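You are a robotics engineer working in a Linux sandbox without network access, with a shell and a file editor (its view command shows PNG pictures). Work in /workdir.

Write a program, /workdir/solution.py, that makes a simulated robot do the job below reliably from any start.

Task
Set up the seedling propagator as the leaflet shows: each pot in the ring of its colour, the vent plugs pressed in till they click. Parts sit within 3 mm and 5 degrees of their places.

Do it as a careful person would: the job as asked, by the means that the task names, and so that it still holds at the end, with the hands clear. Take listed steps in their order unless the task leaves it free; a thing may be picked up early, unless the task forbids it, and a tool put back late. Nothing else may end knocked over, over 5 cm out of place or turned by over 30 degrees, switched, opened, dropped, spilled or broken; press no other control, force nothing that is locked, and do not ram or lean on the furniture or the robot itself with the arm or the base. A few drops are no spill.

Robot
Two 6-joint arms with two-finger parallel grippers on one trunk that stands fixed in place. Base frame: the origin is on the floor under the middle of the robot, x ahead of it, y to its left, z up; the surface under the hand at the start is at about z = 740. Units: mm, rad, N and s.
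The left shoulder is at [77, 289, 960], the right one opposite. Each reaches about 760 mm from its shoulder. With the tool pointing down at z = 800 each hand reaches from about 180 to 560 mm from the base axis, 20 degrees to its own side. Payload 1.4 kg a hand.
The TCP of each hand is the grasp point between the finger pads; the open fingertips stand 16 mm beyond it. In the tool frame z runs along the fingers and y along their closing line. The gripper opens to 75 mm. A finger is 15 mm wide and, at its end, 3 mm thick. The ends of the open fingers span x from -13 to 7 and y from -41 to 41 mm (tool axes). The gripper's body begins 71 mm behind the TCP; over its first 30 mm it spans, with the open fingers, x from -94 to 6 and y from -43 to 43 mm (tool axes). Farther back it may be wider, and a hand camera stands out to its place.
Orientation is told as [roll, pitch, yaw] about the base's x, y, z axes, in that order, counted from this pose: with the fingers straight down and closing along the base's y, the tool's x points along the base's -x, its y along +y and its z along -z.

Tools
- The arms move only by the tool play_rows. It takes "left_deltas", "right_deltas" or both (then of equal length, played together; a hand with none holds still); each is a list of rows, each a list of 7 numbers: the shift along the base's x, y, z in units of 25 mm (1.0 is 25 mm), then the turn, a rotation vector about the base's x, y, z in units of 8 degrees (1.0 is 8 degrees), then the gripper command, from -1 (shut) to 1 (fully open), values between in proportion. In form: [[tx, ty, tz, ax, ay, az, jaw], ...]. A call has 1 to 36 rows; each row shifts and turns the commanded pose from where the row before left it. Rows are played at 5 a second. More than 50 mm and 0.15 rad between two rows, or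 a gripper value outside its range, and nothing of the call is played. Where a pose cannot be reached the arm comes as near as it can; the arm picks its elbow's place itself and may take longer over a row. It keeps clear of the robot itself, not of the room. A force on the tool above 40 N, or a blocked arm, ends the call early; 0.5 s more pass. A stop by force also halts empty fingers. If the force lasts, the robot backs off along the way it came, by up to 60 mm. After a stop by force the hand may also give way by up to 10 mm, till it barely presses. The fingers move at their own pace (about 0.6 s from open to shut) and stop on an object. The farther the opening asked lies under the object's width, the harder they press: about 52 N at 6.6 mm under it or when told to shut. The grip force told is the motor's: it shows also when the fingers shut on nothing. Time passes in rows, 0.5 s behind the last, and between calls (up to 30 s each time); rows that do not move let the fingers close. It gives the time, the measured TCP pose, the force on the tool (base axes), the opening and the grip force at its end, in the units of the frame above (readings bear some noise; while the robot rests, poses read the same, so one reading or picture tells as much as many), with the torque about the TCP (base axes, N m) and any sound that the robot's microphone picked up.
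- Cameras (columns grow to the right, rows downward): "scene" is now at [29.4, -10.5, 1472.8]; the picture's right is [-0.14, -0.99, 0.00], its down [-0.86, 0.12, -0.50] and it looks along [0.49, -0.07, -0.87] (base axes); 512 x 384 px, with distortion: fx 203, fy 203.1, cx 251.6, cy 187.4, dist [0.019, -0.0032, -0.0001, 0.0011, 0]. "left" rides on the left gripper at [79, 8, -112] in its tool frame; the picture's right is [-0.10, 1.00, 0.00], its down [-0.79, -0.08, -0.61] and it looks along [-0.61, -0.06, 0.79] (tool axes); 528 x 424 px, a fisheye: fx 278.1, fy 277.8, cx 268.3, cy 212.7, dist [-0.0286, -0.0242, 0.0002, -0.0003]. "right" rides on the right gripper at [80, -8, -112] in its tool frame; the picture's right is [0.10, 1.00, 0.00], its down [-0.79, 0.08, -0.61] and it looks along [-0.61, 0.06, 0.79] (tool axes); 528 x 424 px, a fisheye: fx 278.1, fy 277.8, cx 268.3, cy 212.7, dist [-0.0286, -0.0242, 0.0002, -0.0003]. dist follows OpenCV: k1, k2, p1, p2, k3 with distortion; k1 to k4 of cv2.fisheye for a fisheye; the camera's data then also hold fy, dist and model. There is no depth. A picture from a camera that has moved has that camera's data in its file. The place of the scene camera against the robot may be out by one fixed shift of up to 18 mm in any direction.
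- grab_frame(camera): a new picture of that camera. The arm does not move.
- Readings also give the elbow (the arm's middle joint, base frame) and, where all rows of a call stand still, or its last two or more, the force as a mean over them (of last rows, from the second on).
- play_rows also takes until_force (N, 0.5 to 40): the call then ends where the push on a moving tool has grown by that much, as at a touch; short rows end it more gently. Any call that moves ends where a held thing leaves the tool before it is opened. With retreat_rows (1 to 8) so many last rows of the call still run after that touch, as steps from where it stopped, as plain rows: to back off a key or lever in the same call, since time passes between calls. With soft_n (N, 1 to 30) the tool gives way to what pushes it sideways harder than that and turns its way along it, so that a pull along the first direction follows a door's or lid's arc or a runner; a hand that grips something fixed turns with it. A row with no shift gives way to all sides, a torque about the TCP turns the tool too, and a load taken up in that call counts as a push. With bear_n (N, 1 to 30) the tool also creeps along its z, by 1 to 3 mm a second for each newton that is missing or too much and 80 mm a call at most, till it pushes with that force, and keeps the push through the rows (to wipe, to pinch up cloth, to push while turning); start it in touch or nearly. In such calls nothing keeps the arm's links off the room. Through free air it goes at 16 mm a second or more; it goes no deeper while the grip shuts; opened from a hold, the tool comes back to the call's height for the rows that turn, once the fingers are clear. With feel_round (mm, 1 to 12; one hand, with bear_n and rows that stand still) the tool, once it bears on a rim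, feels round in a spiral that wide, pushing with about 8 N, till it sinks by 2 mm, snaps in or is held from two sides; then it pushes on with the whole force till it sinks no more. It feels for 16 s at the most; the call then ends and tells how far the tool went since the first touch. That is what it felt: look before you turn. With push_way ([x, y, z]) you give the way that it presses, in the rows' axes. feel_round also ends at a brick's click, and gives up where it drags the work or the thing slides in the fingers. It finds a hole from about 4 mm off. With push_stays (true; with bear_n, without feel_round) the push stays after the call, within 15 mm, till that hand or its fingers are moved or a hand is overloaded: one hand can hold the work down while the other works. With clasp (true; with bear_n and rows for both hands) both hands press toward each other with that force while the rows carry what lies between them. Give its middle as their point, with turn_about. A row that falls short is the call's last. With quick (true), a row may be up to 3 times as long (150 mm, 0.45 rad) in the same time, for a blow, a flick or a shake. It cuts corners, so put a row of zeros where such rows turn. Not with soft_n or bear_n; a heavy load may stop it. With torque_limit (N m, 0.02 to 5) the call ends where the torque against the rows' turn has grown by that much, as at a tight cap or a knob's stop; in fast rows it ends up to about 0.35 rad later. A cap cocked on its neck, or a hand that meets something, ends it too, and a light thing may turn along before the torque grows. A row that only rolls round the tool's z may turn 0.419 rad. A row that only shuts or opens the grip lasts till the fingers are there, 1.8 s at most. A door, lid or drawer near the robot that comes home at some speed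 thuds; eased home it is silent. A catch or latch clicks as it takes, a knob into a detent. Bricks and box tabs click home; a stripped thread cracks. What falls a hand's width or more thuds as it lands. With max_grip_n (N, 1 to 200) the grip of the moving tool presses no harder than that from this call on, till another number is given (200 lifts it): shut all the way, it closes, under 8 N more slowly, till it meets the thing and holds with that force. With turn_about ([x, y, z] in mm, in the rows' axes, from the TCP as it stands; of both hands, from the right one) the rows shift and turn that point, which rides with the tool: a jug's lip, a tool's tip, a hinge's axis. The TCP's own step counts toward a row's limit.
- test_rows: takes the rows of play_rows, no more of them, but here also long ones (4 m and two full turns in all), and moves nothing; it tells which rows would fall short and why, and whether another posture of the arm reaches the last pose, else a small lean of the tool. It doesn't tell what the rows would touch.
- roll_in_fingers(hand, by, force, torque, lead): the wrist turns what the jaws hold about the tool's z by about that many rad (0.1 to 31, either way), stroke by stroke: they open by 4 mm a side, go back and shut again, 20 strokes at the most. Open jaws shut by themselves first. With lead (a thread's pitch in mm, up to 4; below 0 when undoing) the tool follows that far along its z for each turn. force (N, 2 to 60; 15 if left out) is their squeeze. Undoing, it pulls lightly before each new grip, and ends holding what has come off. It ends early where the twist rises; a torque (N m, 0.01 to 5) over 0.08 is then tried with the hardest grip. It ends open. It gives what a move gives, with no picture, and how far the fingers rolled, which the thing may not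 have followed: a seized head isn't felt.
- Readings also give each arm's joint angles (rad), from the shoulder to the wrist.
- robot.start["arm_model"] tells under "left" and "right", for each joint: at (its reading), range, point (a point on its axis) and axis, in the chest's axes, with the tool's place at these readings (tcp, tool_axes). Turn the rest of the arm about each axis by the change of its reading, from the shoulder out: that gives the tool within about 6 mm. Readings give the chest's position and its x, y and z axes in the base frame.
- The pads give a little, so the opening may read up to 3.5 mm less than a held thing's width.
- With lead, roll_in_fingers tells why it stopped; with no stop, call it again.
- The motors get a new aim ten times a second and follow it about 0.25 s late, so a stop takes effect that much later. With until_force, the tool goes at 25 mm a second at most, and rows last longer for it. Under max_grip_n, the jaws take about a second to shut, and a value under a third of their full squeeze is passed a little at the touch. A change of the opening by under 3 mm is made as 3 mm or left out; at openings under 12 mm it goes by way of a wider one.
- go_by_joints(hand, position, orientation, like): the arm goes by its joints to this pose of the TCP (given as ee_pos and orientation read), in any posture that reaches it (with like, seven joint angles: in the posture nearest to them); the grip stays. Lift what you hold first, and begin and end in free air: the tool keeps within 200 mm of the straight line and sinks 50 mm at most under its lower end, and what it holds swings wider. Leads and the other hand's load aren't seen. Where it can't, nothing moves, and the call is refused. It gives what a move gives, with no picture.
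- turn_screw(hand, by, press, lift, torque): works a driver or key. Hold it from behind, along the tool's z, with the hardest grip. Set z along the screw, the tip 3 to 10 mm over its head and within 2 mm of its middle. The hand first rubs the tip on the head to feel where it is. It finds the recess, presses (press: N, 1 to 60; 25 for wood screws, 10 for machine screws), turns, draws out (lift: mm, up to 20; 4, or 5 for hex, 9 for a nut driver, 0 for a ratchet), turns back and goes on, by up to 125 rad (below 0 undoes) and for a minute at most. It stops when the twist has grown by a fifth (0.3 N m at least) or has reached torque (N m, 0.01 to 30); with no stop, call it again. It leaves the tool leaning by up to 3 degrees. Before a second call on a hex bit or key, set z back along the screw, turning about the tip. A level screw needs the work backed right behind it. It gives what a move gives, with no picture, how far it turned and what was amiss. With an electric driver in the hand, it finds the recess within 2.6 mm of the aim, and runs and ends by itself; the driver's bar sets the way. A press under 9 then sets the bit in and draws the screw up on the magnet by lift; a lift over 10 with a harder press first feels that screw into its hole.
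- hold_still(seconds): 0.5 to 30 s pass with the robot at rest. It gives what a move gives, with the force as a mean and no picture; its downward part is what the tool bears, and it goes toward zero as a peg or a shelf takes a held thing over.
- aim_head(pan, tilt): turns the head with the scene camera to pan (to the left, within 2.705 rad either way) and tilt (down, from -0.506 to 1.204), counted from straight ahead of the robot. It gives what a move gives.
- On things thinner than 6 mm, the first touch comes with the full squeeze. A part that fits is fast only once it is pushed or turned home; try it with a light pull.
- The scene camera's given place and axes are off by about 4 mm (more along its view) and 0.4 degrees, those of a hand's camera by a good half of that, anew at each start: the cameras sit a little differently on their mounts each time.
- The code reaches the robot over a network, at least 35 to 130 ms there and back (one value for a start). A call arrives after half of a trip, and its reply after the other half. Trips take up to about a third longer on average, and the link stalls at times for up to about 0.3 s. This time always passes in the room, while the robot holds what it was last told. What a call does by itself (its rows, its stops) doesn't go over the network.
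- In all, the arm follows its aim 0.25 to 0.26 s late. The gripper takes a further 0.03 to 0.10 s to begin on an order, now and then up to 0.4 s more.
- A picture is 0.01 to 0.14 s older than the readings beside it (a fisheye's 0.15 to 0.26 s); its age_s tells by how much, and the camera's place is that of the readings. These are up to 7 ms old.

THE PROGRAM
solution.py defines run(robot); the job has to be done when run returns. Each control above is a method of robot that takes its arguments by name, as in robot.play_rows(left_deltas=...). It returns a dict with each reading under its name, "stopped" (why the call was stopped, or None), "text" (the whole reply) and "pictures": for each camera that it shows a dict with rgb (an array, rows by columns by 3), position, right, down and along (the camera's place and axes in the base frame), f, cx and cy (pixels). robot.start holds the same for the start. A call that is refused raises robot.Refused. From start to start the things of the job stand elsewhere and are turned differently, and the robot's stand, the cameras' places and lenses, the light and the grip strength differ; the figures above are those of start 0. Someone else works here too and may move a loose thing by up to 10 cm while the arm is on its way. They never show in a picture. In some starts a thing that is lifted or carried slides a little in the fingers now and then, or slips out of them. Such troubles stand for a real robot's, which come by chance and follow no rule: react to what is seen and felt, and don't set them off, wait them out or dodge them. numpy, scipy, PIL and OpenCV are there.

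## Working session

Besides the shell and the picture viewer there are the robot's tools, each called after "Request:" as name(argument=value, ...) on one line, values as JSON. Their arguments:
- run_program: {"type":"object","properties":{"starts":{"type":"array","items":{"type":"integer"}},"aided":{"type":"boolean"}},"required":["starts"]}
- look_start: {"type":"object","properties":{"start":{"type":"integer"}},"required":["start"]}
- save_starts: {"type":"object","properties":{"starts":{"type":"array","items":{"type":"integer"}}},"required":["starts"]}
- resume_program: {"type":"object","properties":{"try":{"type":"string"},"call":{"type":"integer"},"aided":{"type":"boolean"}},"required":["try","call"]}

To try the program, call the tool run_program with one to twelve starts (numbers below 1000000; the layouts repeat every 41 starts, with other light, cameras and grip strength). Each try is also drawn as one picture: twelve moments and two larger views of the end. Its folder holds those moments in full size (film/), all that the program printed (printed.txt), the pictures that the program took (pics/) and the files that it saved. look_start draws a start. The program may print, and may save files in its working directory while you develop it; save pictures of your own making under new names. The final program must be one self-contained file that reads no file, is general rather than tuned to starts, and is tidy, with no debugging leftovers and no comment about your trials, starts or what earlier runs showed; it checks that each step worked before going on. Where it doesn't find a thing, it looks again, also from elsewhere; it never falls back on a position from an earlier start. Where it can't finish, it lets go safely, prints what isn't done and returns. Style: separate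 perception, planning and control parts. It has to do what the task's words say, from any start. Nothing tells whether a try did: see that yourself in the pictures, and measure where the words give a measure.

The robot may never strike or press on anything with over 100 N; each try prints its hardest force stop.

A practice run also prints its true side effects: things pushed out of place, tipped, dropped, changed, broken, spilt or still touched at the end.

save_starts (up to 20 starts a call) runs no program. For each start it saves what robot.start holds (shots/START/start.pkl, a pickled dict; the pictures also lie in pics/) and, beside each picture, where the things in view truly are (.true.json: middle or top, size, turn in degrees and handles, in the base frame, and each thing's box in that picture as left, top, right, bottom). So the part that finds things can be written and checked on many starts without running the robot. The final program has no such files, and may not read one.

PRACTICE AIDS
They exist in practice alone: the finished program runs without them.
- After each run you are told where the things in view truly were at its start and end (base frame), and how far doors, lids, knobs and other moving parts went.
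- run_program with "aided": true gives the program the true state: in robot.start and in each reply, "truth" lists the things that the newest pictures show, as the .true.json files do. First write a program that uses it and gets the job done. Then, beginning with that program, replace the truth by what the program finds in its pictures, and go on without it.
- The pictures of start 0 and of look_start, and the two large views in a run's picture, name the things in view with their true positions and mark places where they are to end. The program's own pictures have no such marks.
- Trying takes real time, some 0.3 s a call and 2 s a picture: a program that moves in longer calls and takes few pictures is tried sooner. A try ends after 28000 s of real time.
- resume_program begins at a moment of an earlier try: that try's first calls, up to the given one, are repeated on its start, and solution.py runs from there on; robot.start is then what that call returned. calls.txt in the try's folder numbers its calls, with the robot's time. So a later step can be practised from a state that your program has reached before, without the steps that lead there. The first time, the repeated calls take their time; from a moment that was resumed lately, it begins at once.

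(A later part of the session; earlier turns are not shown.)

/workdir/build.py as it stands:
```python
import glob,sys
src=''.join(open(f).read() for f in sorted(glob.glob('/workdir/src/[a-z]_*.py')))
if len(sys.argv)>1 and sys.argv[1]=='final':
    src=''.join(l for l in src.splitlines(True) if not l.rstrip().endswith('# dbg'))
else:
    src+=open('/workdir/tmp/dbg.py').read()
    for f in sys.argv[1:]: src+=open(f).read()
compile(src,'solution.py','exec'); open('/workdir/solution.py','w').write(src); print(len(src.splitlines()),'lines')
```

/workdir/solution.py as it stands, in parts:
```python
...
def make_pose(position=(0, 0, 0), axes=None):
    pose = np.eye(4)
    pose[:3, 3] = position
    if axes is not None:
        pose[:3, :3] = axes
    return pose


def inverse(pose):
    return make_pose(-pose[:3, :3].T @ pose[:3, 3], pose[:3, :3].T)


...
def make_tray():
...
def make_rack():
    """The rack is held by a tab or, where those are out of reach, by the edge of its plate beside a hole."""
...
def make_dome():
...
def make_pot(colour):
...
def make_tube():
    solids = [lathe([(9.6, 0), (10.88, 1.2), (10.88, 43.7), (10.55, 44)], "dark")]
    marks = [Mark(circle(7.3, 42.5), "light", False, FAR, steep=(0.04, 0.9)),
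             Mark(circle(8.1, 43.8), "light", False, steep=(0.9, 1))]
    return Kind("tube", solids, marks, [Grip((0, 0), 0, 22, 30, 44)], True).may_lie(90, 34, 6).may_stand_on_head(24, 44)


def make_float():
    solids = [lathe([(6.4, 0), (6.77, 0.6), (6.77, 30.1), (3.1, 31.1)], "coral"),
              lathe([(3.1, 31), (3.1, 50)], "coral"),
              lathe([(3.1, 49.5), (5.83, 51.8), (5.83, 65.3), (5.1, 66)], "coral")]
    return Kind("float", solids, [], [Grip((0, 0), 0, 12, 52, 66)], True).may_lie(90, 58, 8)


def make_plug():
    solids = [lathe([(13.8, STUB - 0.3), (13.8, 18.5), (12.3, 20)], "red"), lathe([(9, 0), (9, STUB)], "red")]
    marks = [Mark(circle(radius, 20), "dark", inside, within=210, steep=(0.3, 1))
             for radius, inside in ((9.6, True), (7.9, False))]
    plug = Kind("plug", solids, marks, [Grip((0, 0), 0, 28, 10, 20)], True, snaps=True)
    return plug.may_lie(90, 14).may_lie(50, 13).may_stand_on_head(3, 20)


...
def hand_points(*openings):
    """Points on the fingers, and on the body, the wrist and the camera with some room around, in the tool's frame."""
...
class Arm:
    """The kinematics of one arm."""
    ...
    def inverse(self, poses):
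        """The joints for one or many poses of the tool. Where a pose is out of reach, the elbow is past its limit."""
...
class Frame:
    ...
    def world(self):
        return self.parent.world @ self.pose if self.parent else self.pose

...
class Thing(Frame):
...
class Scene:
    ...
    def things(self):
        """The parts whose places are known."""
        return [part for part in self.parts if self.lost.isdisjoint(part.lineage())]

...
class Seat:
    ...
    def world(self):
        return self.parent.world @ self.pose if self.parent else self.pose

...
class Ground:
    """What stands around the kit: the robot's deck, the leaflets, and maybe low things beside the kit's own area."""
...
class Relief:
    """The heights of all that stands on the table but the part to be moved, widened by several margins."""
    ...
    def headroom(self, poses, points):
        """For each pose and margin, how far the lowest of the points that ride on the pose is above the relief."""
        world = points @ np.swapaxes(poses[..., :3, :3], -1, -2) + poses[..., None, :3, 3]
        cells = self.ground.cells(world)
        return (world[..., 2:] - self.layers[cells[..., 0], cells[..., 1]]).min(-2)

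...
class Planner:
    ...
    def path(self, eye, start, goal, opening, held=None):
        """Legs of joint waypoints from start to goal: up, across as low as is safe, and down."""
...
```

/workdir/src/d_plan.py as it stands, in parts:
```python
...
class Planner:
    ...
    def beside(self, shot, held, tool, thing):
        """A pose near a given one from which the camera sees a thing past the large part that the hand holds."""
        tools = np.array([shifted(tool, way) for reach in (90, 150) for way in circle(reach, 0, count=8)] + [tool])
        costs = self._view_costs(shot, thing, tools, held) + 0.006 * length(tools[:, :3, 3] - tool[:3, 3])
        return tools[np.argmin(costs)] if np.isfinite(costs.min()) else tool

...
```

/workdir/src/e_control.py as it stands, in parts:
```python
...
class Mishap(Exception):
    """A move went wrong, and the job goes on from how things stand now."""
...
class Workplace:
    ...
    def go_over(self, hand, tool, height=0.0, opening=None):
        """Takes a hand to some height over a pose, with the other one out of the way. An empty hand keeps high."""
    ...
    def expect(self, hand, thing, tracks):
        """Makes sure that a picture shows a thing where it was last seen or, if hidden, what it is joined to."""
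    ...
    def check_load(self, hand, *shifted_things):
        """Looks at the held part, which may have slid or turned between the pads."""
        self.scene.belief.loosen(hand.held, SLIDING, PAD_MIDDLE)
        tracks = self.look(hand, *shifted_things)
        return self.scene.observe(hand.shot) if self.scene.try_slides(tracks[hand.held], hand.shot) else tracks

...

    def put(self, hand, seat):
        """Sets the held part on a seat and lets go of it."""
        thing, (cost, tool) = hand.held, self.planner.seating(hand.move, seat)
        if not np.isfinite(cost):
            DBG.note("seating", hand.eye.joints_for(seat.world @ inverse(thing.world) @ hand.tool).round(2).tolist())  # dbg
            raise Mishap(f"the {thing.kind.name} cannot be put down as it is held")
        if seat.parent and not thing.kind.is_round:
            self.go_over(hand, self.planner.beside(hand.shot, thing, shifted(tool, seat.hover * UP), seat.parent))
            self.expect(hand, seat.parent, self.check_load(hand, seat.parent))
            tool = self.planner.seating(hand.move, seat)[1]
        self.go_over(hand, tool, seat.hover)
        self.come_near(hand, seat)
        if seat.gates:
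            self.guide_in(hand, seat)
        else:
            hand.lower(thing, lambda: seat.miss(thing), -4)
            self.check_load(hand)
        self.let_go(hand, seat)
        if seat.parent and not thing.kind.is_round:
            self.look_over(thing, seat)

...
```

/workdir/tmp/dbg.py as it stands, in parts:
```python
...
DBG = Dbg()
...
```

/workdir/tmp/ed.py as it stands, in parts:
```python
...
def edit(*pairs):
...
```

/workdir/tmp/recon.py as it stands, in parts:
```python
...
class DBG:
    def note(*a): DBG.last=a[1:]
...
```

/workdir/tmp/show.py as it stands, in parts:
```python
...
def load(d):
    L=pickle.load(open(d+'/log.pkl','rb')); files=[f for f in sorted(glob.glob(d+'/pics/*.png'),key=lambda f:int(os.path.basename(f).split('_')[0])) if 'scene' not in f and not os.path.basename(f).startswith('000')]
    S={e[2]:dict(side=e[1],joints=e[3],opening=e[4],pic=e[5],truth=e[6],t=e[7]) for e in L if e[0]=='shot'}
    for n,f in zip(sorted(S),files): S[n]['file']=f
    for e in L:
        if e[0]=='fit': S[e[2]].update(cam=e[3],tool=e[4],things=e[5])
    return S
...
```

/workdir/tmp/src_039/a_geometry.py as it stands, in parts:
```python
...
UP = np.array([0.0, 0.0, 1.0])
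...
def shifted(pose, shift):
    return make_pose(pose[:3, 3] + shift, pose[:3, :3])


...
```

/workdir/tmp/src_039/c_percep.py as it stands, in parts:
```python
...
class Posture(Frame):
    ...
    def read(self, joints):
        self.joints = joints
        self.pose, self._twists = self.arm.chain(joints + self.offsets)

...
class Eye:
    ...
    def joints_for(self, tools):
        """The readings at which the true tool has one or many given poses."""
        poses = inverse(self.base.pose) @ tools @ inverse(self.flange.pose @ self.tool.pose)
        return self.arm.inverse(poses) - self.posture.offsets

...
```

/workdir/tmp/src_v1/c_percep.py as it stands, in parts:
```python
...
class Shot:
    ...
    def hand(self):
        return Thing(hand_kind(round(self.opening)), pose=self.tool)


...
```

```bash
cd /workdir; export OMP_NUM_THREADS=1 OPENBLAS_NUM_THREADS=1; cat src/c_percep.py | sed -n 360,707p
```

```text
        steep = (ndimage.gaussian_filter1d(rgb, 1.2, axis=1, order=1, mode="nearest") * contrast[:, None]).sum(-1)
        for _ in range(3):
            best += np.argmax([steep[rows, best + k] for k in (-1, 0, 1)], 0) - 1
        before, peak, after = (steep[rows, best + k] for k in (-1, 0, 1))
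        offset = steps[best] + 0.25 * np.clip((before - after) / np.minimum(before - 2 * peak + after, -1e-6), -1, 1)
        track.found = pixels + shift + offset[:, None] * normals
        track.weights = strength * ramp(peak, 0.7, 2.5) * (peak >= np.maximum(before, after))
        filled = np.clip(colour[:, 1:len(steps) // 2].max(1), 0, 1)
        track.fill = np.average(filled, weights=1.001 - (track.colours == COLOURS.index("light")))

    def _misses(self, track):
        """How far each edge point lies from its edge (pixels), and how that changes with the belief's frames."""
        points = carry(track.thing.world, track.points)
        moved = carry(inverse(self.camera.world), points + np.vstack([np.zeros(3), 0.01 * np.eye(3)])[:, None])
        across = ((self.view.pixels(moved) - track.found) * track.normals).sum(-1)
        slope = (across[1:] - across[0]).T / 0.01
        of_thing, of_camera = (self.belief.slopes(frame, points, slope) for frame in (track.thing, self.camera))
        return across[0], of_thing - of_camera

    def _improve(self, tracks, scale):
        """One robust Gauss-Newton step. The errors along one outline are alike, so many points count for less each.

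        Blur makes a small part look wider or narrower than it is, so its width is not taken to tell its distance.
        """
        self.normal, pull = self.prior.copy(), self.prior @ self.drift
        for track in tracks:
            miss, slopes = self._misses(track)
            trust = track.weights / (1 + (miss / scale) ** 2) / (max(0.45, 0.4 * scale) ** 2 * (1 + track.count / 60))
            swell = trust @ slopes / (trust.sum() + 1 / (0.6 if track.thing.kind.is_round else 0.1) ** 2)
            self.normal += (slopes - swell).T @ (trust[:, None] * slopes)
            pull += (slopes - swell).T @ (trust * miss)
            track.match = (np.minimum(2 * track.weights, 1) * ramp(np.abs(miss), 1.6, 0.8)).mean()
        step = -np.linalg.solve(self.normal, pull)
        self.drift += step
        for frame in self.belief.frames:
            frame.move_by(step[self.belief.slot(frame)])


def try_pose(shot, thing, deviations, screens):
    """Fits a stand-in for a part from a guessed pose, with the camera held fixed; gives its track."""
    belief = Belief()
    belief.reset(thing, deviations)
    return Fit(shot.view, Frame(pose=shot.camera), belief, [thing], screens).run()[thing]


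class Finder:
    """Searches a stretch of the table for parts, in one picture that is laid flat at several heights."""
    CELL, LEVEL, RIM, COARSE = 3.0, 6.0, 45, 4

    def __init__(self, shot, area):
        self.shot, self.view, self.corner = shot, shot.view, np.r_[area[0], TABLE]
        nodes = (np.arange(0, (b - a) / self.CELL + 2 * self.RIM, self.COARSE) for a, b in zip(*area))
        x, y = ((cells + (self.COARSE - 1) / 2 - self.RIM) * self.CELL for cells in nodes)
        self.nodes = self.corner + np.stack(np.meshgrid(x, y, [0], indexing="ij"), -1)[:, :, 0]

    def _flat(self, level, colour):
        """How much of a colour each cell of a level plane has."""
        pixels = self.view.pixels(carry(inverse(self.shot.camera), self.nodes + self.LEVEL * level * UP))
        pixels = cv2.resize(pixels.astype(np.float32), None, fx=self.COARSE, fy=self.COARSE)
        image = np.clip(self.view.maps[..., colour], 0, 1) * self.view.field
        return cv2.GaussianBlur(self.view.sample(image, pixels), (0, 0), 0.6)

    @staticmethod
    def _probes(kind, rest):
        """Points just inside and just outside the outline of a part that rests so, with their colours and signs."""
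        standing = kind.is_round and not rest.lies
        points, _, outward, colours = kind.edges(carry(inverse(rest.pose), [-280 * standing, 0, 400]), 0.012)
        chosen = np.flatnonzero(colours != COLOURS.index("light"))
        chosen = chosen[::max(1, len(chosen) // 40)]
        inside, outside = (2.5, 6) if kind.is_round else (3, 9)
        probes = np.vstack([points[chosen] - inside * outward[chosen], points[chosen] + outside * outward[chosen]])
        return carry(rest.pose, probes), np.tile(colours[chosen], 2), np.repeat([1, -1], len(chosen)) / len(chosen)

    def guesses(self, kind, rest, count):
        """The poses, with the table's wood around them, at which the probes meet their colours best."""
        probes, colours, signs = self._probes(kind, rest)
        rows, columns = self.COARSE * np.array(self.nodes.shape[:2]) - 2 * self.RIM
        flat = functools.lru_cache(maxsize=None)(self._flat)
        yaws = np.arange(0, 360, (15 if rest.lies else 45) if kind.is_round else 8) * DEG
        scores = np.zeros((len(yaws), rows, columns), np.float32)
        for score, yaw in zip(scores, yaws):
            cells = np.rint(probes @ about_z(yaw).T / [self.CELL, self.CELL, self.LEVEL]).astype(int)
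            for (i, j, level), colour, sign in zip(cells + [self.RIM, self.RIM, 0], colours, signs):
                score += np.float32(sign) * flat(level, colour)[i:i + rows, j:j + columns]
        wood = ndimage.uniform_filter(flat(0, COLOURS.index("wood")), int(2 * (kind.hull.radius + 25) / self.CELL))
        best = scores.max(0) * (wood[self.RIM:-self.RIM, self.RIM:-self.RIM] > 0.12)
        peaks = np.argwhere((best == ndimage.maximum_filter(best, 13)) & (best > 0.2))
        peaks = sorted(peaks, key=lambda peak: -best[tuple(peak)])[:count]
        return [make_pose(self.corner + [self.CELL * i, self.CELL * j, 0], about_z(yaws[scores[:, i, j].argmax()]))
                for i, j in peaks]

    def find(self, kind, rest, screens, count=4):
        """Sightings of a kind of part that rests in a given way: how sure each is, and its pose."""
        eye, sightings = self.shot.camera[:3, 3], []
        for guess in self.guesses(kind, rest, count):
            thing = Thing(kind, pose=guess @ rest.pose)
            track = try_pose(self.shot, thing, thing.spread(7, 10, 2, 6), screens)
            sight = thing.pose[:3, 3] - eye
            place = eye + sight * (TABLE + rest.pose[2, 3] - eye[2]) / sight[2]
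            sightings.append((track.quality * track.in_view, rest.below(make_pose(place, thing.pose[:3, :3]))))
        return sightings


class Eye:
    """The frames that lead from one arm's readings to its true tool and camera, each with its own kind of error."""
    PLAY = spread(1.3, 1.2, 0.22, 0.2)
    SAG = np.array([0.008, 0.01, 0.018, 0.026, 0.028, 0.04])

    def __init__(self, arm, mount, belief):
        self.arm, self.belief, self.last_joints = arm, belief, None
        self.base = Frame()
        self.posture = Posture(arm, self.base)
        self.flange = Frame(self.posture)
        self.tool = Frame(self.flange)
        self.camera = Frame(self.tool, mount)
        self.posture.read(arm.inverse(make_pose([380, 280 * arm.sign, 900], FINGERS_DOWN)))
        for frame, deviations in ((self.base, spread(7, 5)), (self.posture, self.SAG), (self.flange, spread(7, 5)),
                                  (self.tool, self.PLAY), (self.camera, spread(2.5, 2.5, 0.2, 0.2))):
            belief.reset(frame, deviations)
        belief.pin(self.tool, 3)

    def move_to(self, joints):
        """Takes the joints' readings at a new picture; the farther they moved, the less of the old play holds."""
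        moved = 0 if self.last_joints is None else np.abs(joints - self.last_joints).sum()
        keep = 0.9 * np.exp(-moved / 0.4)
        self.posture.read(joints)
        self.tool.pose, self.last_joints = nudged(np.eye(4), keep * step_between(np.eye(4), self.tool.pose)), joints
        self.belief.reset(self.tool, self.PLAY, keep)
        self.belief.loosen(self.posture, np.full(6, 0.0015 * np.sqrt(moved)))

    def joints_for(self, tools):
        """The readings at which the true tool has one or many given poses."""
        poses = inverse(self.base.pose) @ tools @ inverse(self.flange.pose @ self.tool.pose)
        return self.arm.inverse(poses) - self.posture.offsets

    def tool_at(self, joints):
        return self.base.pose @ self.arm.forward(joints + self.posture.offsets) @ self.flange.pose @ self.tool.pose


def squeezed(thing, hold, tool):
    """The pose that a thing takes when the fingers close on it: square to their pads and midway between them."""
    own, across = thing.world, tool[:3, 1]
    line = unit(across - own[:3, 2] * (own[:3, 2] @ across)) if thing.kind.is_round else own[:3, :3] @ hold[:3, 1]
    pivot = make_pose(carry(own @ hold, PAD_MIDDLE))
    step = np.r_[across * (across @ (tool[:3, 3] - pivot[:3, 3])), turn_between(line, across)]
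    return nudged(pivot, step) @ inverse(pivot) @ own


def slid(pose, angle, way):
    """The pose, in the tool's frame, of a held part that has turned between the pads and slid some way down."""
    return make_pose(PAD_MIDDLE, about_y(angle)) @ make_pose(-PAD_MIDDLE) @ pose @ make_pose(-way * UP)


class Shot:
    """A picture with the readings that belong to it."""

    def __init__(self, eye, picture, opening, held):
        self.eye, self.joints, self.opening = eye, eye.posture.joints, opening
        self.tool, self.camera = eye.tool.world, eye.camera.world
        self.view = View(picture, self.camera)
        self.load = [(held.kind, held.pose)] if held else []

    def riders(self, tool):
        """The hand and what it holds, with the tool at a given pose."""
        hand = Thing(hand_kind(round(self.opening)), pose=tool)
        return [hand, *(Thing(kind, pose=tool @ pose) for kind, pose in self.load)]


class Scene:
    """All that is known of the parts and of the hands' true poses.

    A part is lost while its place is unknown, doubted when a picture has missed it, and faint once that proved wrong.
    """
    WHOLE_TABLE = np.array([[170, -740], [850, 580]])

    def __init__(self, parts):
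        self.belief, self.parts, self.deck = Belief(), parts, Thing(make_deck())
        self.lost, self.doubted, self.faint, self.fallen, self.refuted = set(parts), set(), set(), set(), []

    @property
    def things(self):
        """The parts whose places are known."""
        return [part for part in self.parts if self.lost.isdisjoint(part.lineage())]

    def attach(self, thing, parent, deviations, world=None):
        """Ties a thing to the frame that now carries it (None for the table)."""
        world = thing.world if world is None else world
        thing.parent, thing.pose = parent, inverse(parent.world) @ world if parent else world
        self.belief.reset(thing, deviations)
        self.lost.discard(thing)
        self.doubted.discard(thing)

    def give_up(self, thing):
        """Notes that a close look did not find a thing where it was thought to be."""
        self.lost.add(thing)
        self.refuted.append((thing.kind, thing.world[:2, 3]))

    def screens(self, shot, subject, tool=None):
        """What may hide a subject in a shot, or would if the shot were taken with the tool at another pose."""
        standing = [thing for thing in self.things if thing is not subject and shot.eye.tool not in thing.lineage()]
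        riders = shot.riders(shot.tool if tool is None else tool)
        return [self.deck, *standing, *(riders[:1] if subject.parent is shot.eye.tool else riders)]

    def would_see(self, shot, tool, thing):
        """Which part of a thing's edges a shot would show if it were taken with the tool at another pose."""
        track = Track(thing)
        track.choose_edges(shot.view, tool @ shot.eye.camera.pose, self.screens(shot, thing, tool))
        return track.seen

    def calibrate(self, shot):
        """Finds how the camera sits on the hand, from the outline of the open fingers."""
        fingers = Thing(OpenFingers(shot.opening), shot.eye.tool)
        Fit(shot.view, shot.eye.camera, self.belief, [fingers], []).run()

    def observe(self, shot):
        """Updates the poses from a shot and notes the things that it misses; gives the track of each thing."""
        shot.eye.move_to(shot.joints)
        things = self.things
        for thing in things:
            self.belief.loosen(thing, thing.spread(0.2, yaw=0.05) * (0.4 if thing.parent else 1))
        hand = Thing(hand_kind(round(shot.opening)), shot.eye.tool)
        tracks = Fit(shot.view, shot.eye.camera, self.belief, things, [*things, hand, self.deck]).run()
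        shot.tool, shot.camera = shot.eye.tool.world, shot.eye.camera.world
        self.doubted |= {thing for thing in things if tracks[thing].absent}
        self.doubted -= {thing for thing in things if tracks[thing].good and tracks[thing].in_view > 0.5}
        return tracks

    def _try_poses(self, thing, shot, parent, poses, deviations):
        """The tracks of a thing fitted from its present pose and from others, given in a parent's frame."""
        frame, screens = Frame(pose=parent.world) if parent else Frame(), self.screens(shot, thing)
        return [try_pose(shot, Thing(thing.kind, frame, pose), deviations, screens)
                for pose in [inverse(frame.pose) @ thing.world, *poses]]

    def try_seat(self, thing, shot, seat):
        """Tests whether a part has come to rest on its seat after all."""
        pose, deviations = inverse(seat.parent.world) @ nudged(thing.world, seat.miss(thing)), thing.spread(1, 1, 1, 1)
        present, seated = self._try_poses(thing, shot, seat.parent, [pose], deviations)
        better = seated.good and seated.beats(present)
        DBG.note("   refit", *[f"{t.count}/{t.match:.2f}/t{lean(t.thing.world) / DEG:.0f}" for t in (present, seated)], better)  # dbg
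        if better:
            self.attach(thing, seat.parent, deviations, seated.thing.world)
        return better

    def try_slides(self, track, shot):
        """Tests whether a held part that matches badly has slid or turned far between the pads."""
        thing, is_round = track.thing, track.thing.kind.is_round
        if track.match > 0.75 or track.in_view < 0.5:
            return False
        most = 96 if is_round and track.match < 0.5 else 24
        poses = [slid(thing.pose, angle * DEG, way) for angle in range(-most, most + 1, 12) for way in (0, 4)]
        near, *others = self._try_poses(thing, shot, thing.parent, poses, 3 * SLIDING)
        best = max([near, *(other for other in others if other.beats(near))], key=lambda other: other.evidence)
        better = best.beats(track) and best.match > (0.7 if is_round else 0.55)
        better &= best.count > max(40, 0.7 * track.count)
        DBG.note("   refit", *[f"{t.count}/{t.match:.2f}/t{lean(t.thing.world) / DEG:.0f}" for t in (near, best)], better)  # dbg
        if better:
            self.attach(thing, thing.parent, 3 * SLIDING, best.thing.world)
        return better

    def _rests(self, thing):
        """A thing that was seen before may lie on its side now, and one that has fallen may even stand on its head."""
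        rests = [rest for rest in thing.kind.rests if thing in self.fallen or not rest.is_upturned]
        return rests if thing in self.belief.frames else rests[:1]

    def reconsider(self, track, shot):
        """Tests from close by whether a small part that has fallen, or that matches badly, rests in another way."""
        thing = track.thing
        if thing.parent or not thing.kind.is_round or thing not in self.fallen and track.match > 0.7:
            return False
        axis, kind = thing.world[:3, 2], thing.kind
        poses = [make_pose(TABLE * UP, about_z(np.arctan2(axis[1], axis[0]) + yaw * DEG)) @ rest.pose
                 for rest in self._rests(thing) for yaw in range(0, 360, 30 if rest.lies else 360)]
        poses = [shifted(pose, (thing.middle - carry(pose, kind.hull.centre)) * [1, 1, 0]) for pose in poses]
        tracks = self._try_poses(thing, shot, None, poses, spread(3, 0.5, 0, 8))
        best = max(tracks, key=lambda track: track.balance)
        found = best.thing
        better = best.match > max(0.7, tracks[0].match - 0.02) and best.balance > tracks[0].balance + 4
        better &= best.count > 20 and found.world[:3, 2] @ axis < 0.9
        DBG.note("   refit", *[f"{t.count}/{t.match:.2f}/t{lean(t.thing.world) / DEG:.0f}" for t in (tracks[0], best)], better)  # dbg
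        if better:
            self.attach(thing, None, found.spread(3, yaw=3), found.rest.below(found.world))
            self.fallen.add(thing)
        return better

    def is_taken(self, kind, pose):
        """Whether a known thing already stands where this one is thought to be."""
        middle = carry(pose, kind.hull.centre)
        return any(other.kind.hull.distance(carry(inverse(other.world), middle)) < 6 for other in self.things)

    def support(self, thing, pose, shots):
        """How well all shots together bear out a small part near this pose, and the pose that they agree on."""
        guess, belief, sure, total = Thing(thing.kind, pose=pose), Belief(), 0, 0.4
        belief.reset(guess, guess.spread(6, yaw=4))
        for shot in sorted(shots, key=lambda shot: length(shot.camera[:3, 3] - pose[:3, 3])):
            belief.loosen(guess, spread(1.2, 0.5))
            track = Fit(shot.view, Frame(pose=shot.camera), belief, [guess], self.screens(shot, thing)).run()[guess]
            sure, total = sure + track.quality * track.in_view ** 2, total + track.in_view ** 2
        return sure / total, make_pose([*guess.pose[:2, 3], pose[2, 3]], guess.pose[:3, :3])

    def locate(self, thing, finders, least=0.5):
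        """Looks for a lost thing all over the finders' shots, and enters it if it is there."""
        kind = thing.kind
        sightings = [one for rest in self._rests(thing) for one in self._sightings(thing, rest, finders, least)]
        refuted = [place for other, place in self.refuted if other is kind]
        sightings = [(quality - 0.2 * any(length(place - pose[:2, 3]) < 25 for place in refuted), pose)
                     for quality, pose in sightings]
        DBG.note("   sightings", *[f"{q:.2f}/{p[:2, 3].round()}t{lean(p) / DEG:.0f}" for q, p in sightings])  # dbg
        quality, pose = max(sightings, key=lambda sighting: sighting[0], default=(0, None))
        if quality > least:
            if kind.name == "tray" and pose[:3, 0] @ thing.world[:3, 0] < 0:
                pose = pose @ kind.turns[1]
            self.attach(thing, None, Thing(kind, pose=pose).spread(6 if kind.is_round else 25, yaw=4), pose)
            if is_lying(pose):
                self.fallen.add(thing)
        return quality > least

    def _sightings(self, thing, rest, finders, least):
        kind, sightings = thing.kind, []
        found = [s for finder in finders for s in finder.find(kind, rest, self.screens(finder.shot, thing))]
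        for quality, pose in sorted(found, key=lambda sighting: -sighting[0]):
            is_new = all(length(pose[:2, 3] - other[:2, 3]) > 14 for _, other in sightings)
            if quality > min(least + 0.1, 0.5) and is_new and not self.is_taken(kind, pose):
                sightings.append((quality, pose))
        if kind.is_round:
            return [self.support(thing, pose, [finder.shot for finder in finders]) for _, pose in sightings[:7]]
        return sightings

    def relocate(self, thing, shots):
        """Looks for a thing around its last place; tells whether it was found."""
        area = np.clip(thing.world[:2, 3] + [[-170], [170]], *self.WHOLE_TABLE)
        self.lost.add(thing)
        found = self.locate(thing, [Finder(shot, area) for shot in shots])
        self.lost.discard(thing)
        if found:
            self.observe(shots[-1])
        return found

    def survey(self, shots, least):
        """Finds the large parts first: they show how the arms sag, which sharpens the search for the small ones."""
        for large in (True, False):
            finders = [Finder(shot, self.WHOLE_TABLE) for shot in shots]
            for thing in (part for part in self.parts if part in self.lost and part.kind.is_round != large):
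                if self.locate(thing, finders, least) and large:
                    for shot in sorted(shots, key=lambda shot: length(shot.camera[:3, 3] - thing.pose[:3, 3])):
                        self.observe(shot)
                    finders = [Finder(shot, self.WHOLE_TABLE) for shot in shots]
            for shot in shots:
                self.observe(shot)
```

```bash
cd /workdir; export OMP_NUM_THREADS=1 OPENBLAS_NUM_THREADS=1; cat > tmp/q.py <<'EOF'
import pickle, numpy as np, sys
import os; os.chdir('/tmp'); sys.path.insert(0,'/workdir')
import solution as S
np.set_printoptions(precision=2, suppress=True, linewidth=200)
log = pickle.load(open('/workdir/runs/040_start0/log.pkl','rb'))
kinds={'tray':S.make_tray(),'rack':S.make_rack(),'dome':S.make_dome(),'tube':S.make_tube(),'float':S.make_float(),'plug':S.make_plug(),**{c+' pot':S.make_pot(c) for c in S.RINGS}}
for e in log:
    if e[0]=='fit' and e[2] in (41,42):
        tool=e[4]; things=[S.Thing(kinds[n],pose=w) for n,w,*_ in e[5]]
        tray,rack=things[:2]
        hold=S.inverse(rack.world)@tool
        rel=S.Relief(S.Ground(things,[]),things,rack)
        for turn in rack.kind.turns:
            t=tray.world@S.make_pose(4*S.UP)@turn@hold
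            print(e[2], t[:3,3], t[:3,2], S.Arm('right').inverse(t), rel.headroom(S.make_pose(3*S.UP)@t, S.hand_points(7,17)))
EOF
python tmp/q.py; cat tmp/fakeall.out | grep -c sim; grep -h "Stopped\|Trying" tmp/f0.txt tmp/f1.txt
```

```text
41 [438.2  -19.93 787.55] [-0.26  0.02 -0.97] [ 0.64  1.01  1.08  1.25  1.4  -2.42] [22.39 16.51  8.81  4.11]
41 [514.67 -27.85 787.55] [ 0.26 -0.02 -0.97] [0.54 1.17 0.76 1.   1.72 0.62] [22.39 16.51 11.81  4.11]
42 [436.41 -20.96 788.21] [-0.18  0.02 -0.98] [ 0.66  0.93  1.22  1.12  1.44 -2.39] [21.94 16.27 11.74  4.04]
42 [513.46 -28.83 788.21] [ 0.18 -0.02 -0.98] [0.52 1.31 0.48 1.2  1.68 0.62] [21.94 16.27 11.74  4.04]
0
```

```bash
cd /workdir; export OMP_NUM_THREADS=1 OPENBLAS_NUM_THREADS=1; cat tmp/fakeall.sh; sleep 100; cat tmp/fakeall.out | grep -c sim; grep -h "Stopped\|Trying" tmp/f0.txt tmp/f1.txt; pgrep -fa fake | head
```

```text
export OMP_NUM_THREADS=1 OPENBLAS_NUM_THREADS=1; cd /workdir
python tmp/fake.py $(seq 0 2 28) > tmp/f0.txt 2>&1 &
python tmp/fake.py $(seq 1 2 29) > tmp/f1.txt 2>&1; wait
cat tmp/f0.txt tmp/f1.txt | sort -n | sed -E 's/ [a-z]{2}:[lr][0-9]+\/-?[0-9]+\([012]\.[0-9]\)( |$)/ /g; s/ [a-z]{2}:[lr][0-9]+\/-?[0-9]+\([012]\.[0-9]\)( |$)/ /g; s/ [a-z]{2}:[lr][0-9]+\/-?[0-9]+\([012]\.[0-9]\)( |$)/ /g; s/calls.*cpu//' | cut -c1-400
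0
14256 bash tmp/fakeall.sh
```

```bash
cd /workdir; export OMP_NUM_THREADS=1 OPENBLAS_NUM_THREADS=1; for i in $(seq 60); do pgrep -f fake.py >/dev/null || break; sleep 5; done; cat tmp/fakeall.out | grep -c sim; grep -h "Stopped\|Trying" tmp/f0.txt tmp/f1.txt; cat tmp/fakeall.out | cut -c1-200; cat tmp/ed.py
```

```text
30
0 sim 567  31 tr:r10/15(8.3)> do:l47/35(2.8) 
1 sim 514  18 or:r42/35(3.2) do:l47/40(9.0)> do:r47/35(3.0) 
2 sim 499  29 do:r13/35(2.7) 
3 sim 552  27 do:l47/10(0.0) 
4 sim 511  24 tu:r22/-25(5.3)> pl:l28/10(0.0) 
5 sim 733  35 tr:r10/20(28.7)> bl:r42/10(3.2)> ye:r42/10(3.5)> ra:r26/45(6.8)> pl:l28/20(3.4)> do:l13/55(10.8)> pl:l28/20(4.1)> 
6 sim 543  28 ra:r26/25(4.1) do:l13/25(5.6)> 
7 sim 537  22 do:l47/25(0.9) 
8 sim 573  21 tr:r10/15(14.8)> do:l13/45(16.7)> do:r13/50(9.0)> 
9 sim 516  33 do:l47/25(0.8) 
10 sim 551  24 do:l13/25(1.0) pl:r28/-10(4.5) 
11 sim 535  20 do:l13/10(0.1) 
12 sim 483  27 ye:r42/40(4.6) 
13 sim 575  34 wh:r42/50(8.1)> do:l47/35(11.7)> do:l13/45(7.3) pl:l28/40(4.4)
14 sim 576  23 tr:r10/15(16.3)> ra:r7/40(4.3) do:l47/20(4.0)> 
15 sim 561  21 tr:l10/25(18.2)> ra:r26/40(7.6) or:r42/35(3.0) pl:l28/40(5.2)
16 sim 510  19 do:l13/40(5.1) 
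17 sim 605  20 tu:l22/35(3.3) wh:l42/45(6.9) ye:r42/10(4.1)> do:l13/40(4.9) 
18 sim 497  20 do:l47/40(4.4) 
19 sim 515  19 do:l13/20(0.4) 
20 sim 505  14 do:l13/10(3.9)> 
21 sim 538  16 do:l13/15(0.2) 
22 sim 579  18 ra:r7/35(3.9) do:l47/25(4.0)> pl:r28/50(8.4)> 
23 sim 549  16 ye:r42/40(5.5)> 
24 sim 512  16 do:l47/10(0.0) 
25 sim 472  14 do:l13/20(0.7) 
26 sim 571  18 wh:r42/10(3.3)> ra:r16/45(20.2)> ye:r42/40(4.4) do:l13/45(8.2)> 
27 sim 548  15 ra:r26/25(3.7)> or:r42/35(3.3) 
28 sim 572  22 tu:r22/-45(5.7)> fl:r12/-50(5.7)> bl:r42/-10(3.6) 
29 sim 471  16 or:r42/-10(5.0) 
import glob as _g
def edit(*pairs):
    files=sorted(_g.glob('/workdir/src/[a-z]_*.py'))
    if isinstance(pairs[0],str):
        if '/' in pairs[0]: files=[pairs[0]]
        pairs=pairs[1:]
    for a,b in pairs:
        hits=[(f,open(f).read().count(a)) for f in files]
        if sum(n for _,n in hits)!=1: print('EDIT FAILED',sum(n for _,n in hits),repr(a[:150])); continue
        f=next(f for f,n in hits if n); s=open(f).read(); open(f,'w').write(s.replace(a,b))
```

```bash
cd /workdir; export OMP_NUM_THREADS=1 OPENBLAS_NUM_THREADS=1; cp -r src tmp/src_040; python - <<'EOF'
exec(open('tmp/ed.py').read())
edit(('''    def put(self, hand, seat):
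        """Sets the held part on a seat and lets go of it."""
        thing, (cost, tool) = hand.held, self.planner.seating(hand.move, seat)
        if not np.isfinite(cost):
            DBG.note("seating", hand.eye.joints_for(seat.world @ inverse(thing.world) @ hand.tool).round(2).tolist())  # dbg
            raise Mishap(f"the {thing.kind.name} cannot be put down as it is held")
        if seat.parent and not thing.kind.is_round:
            self.go_over(hand, self.planner.beside(hand.shot, thing, shifted(tool, seat.hover * UP), seat.parent))
            self.expect(hand, seat.parent, self.check_load(hand, seat.parent))
            tool = self.planner.seating(hand.move, seat)[1]
        self.go_over(hand, tool, seat.hover)
''','''    def put(self, hand, seat):
        """Sets the held part on a seat and lets go of it."""
        thing = hand.held

        def seating():
            cost, tool = self.planner.seating(hand.move, seat)
            if not np.isfinite(cost):
                raise Mishap(f"the {thing.kind.name} cannot be put down as it is held")
            return tool

        if seat.parent and not thing.kind.is_round:
            self.go_over(hand, self.planner.beside(hand.shot, thing, shifted(seating(), seat.hover * UP), seat.parent))
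            self.expect(hand, seat.parent, self.check_load(hand, seat.parent))
        self.go_over(hand, seating(), seat.hover)
'''))
EOF
python build.py; python tmp/smoke.py 028_start6 30 2 2>&1 | tail -2; python tmp/fake.py 3 | cut -c1-200
```

```text
2325 lines
 132.4   #30 m2 rack 466/0.90 e[ 0.4 -4.4  0.6]y-0.4t0.1/0

3 sim 552 calls 233 pics 107 cpu 16 ra:r7/15(0.2) tu:l22/10(0.2) fl:r12/25(1.0) bl:r42/15(0.1) ye:r42/15(0.1) wh:l42/15(0.3) or:r42/-10(2.4) do:l47/10(0.0) pl:l28/10(0.0) pl:l28/10(0.0)
```

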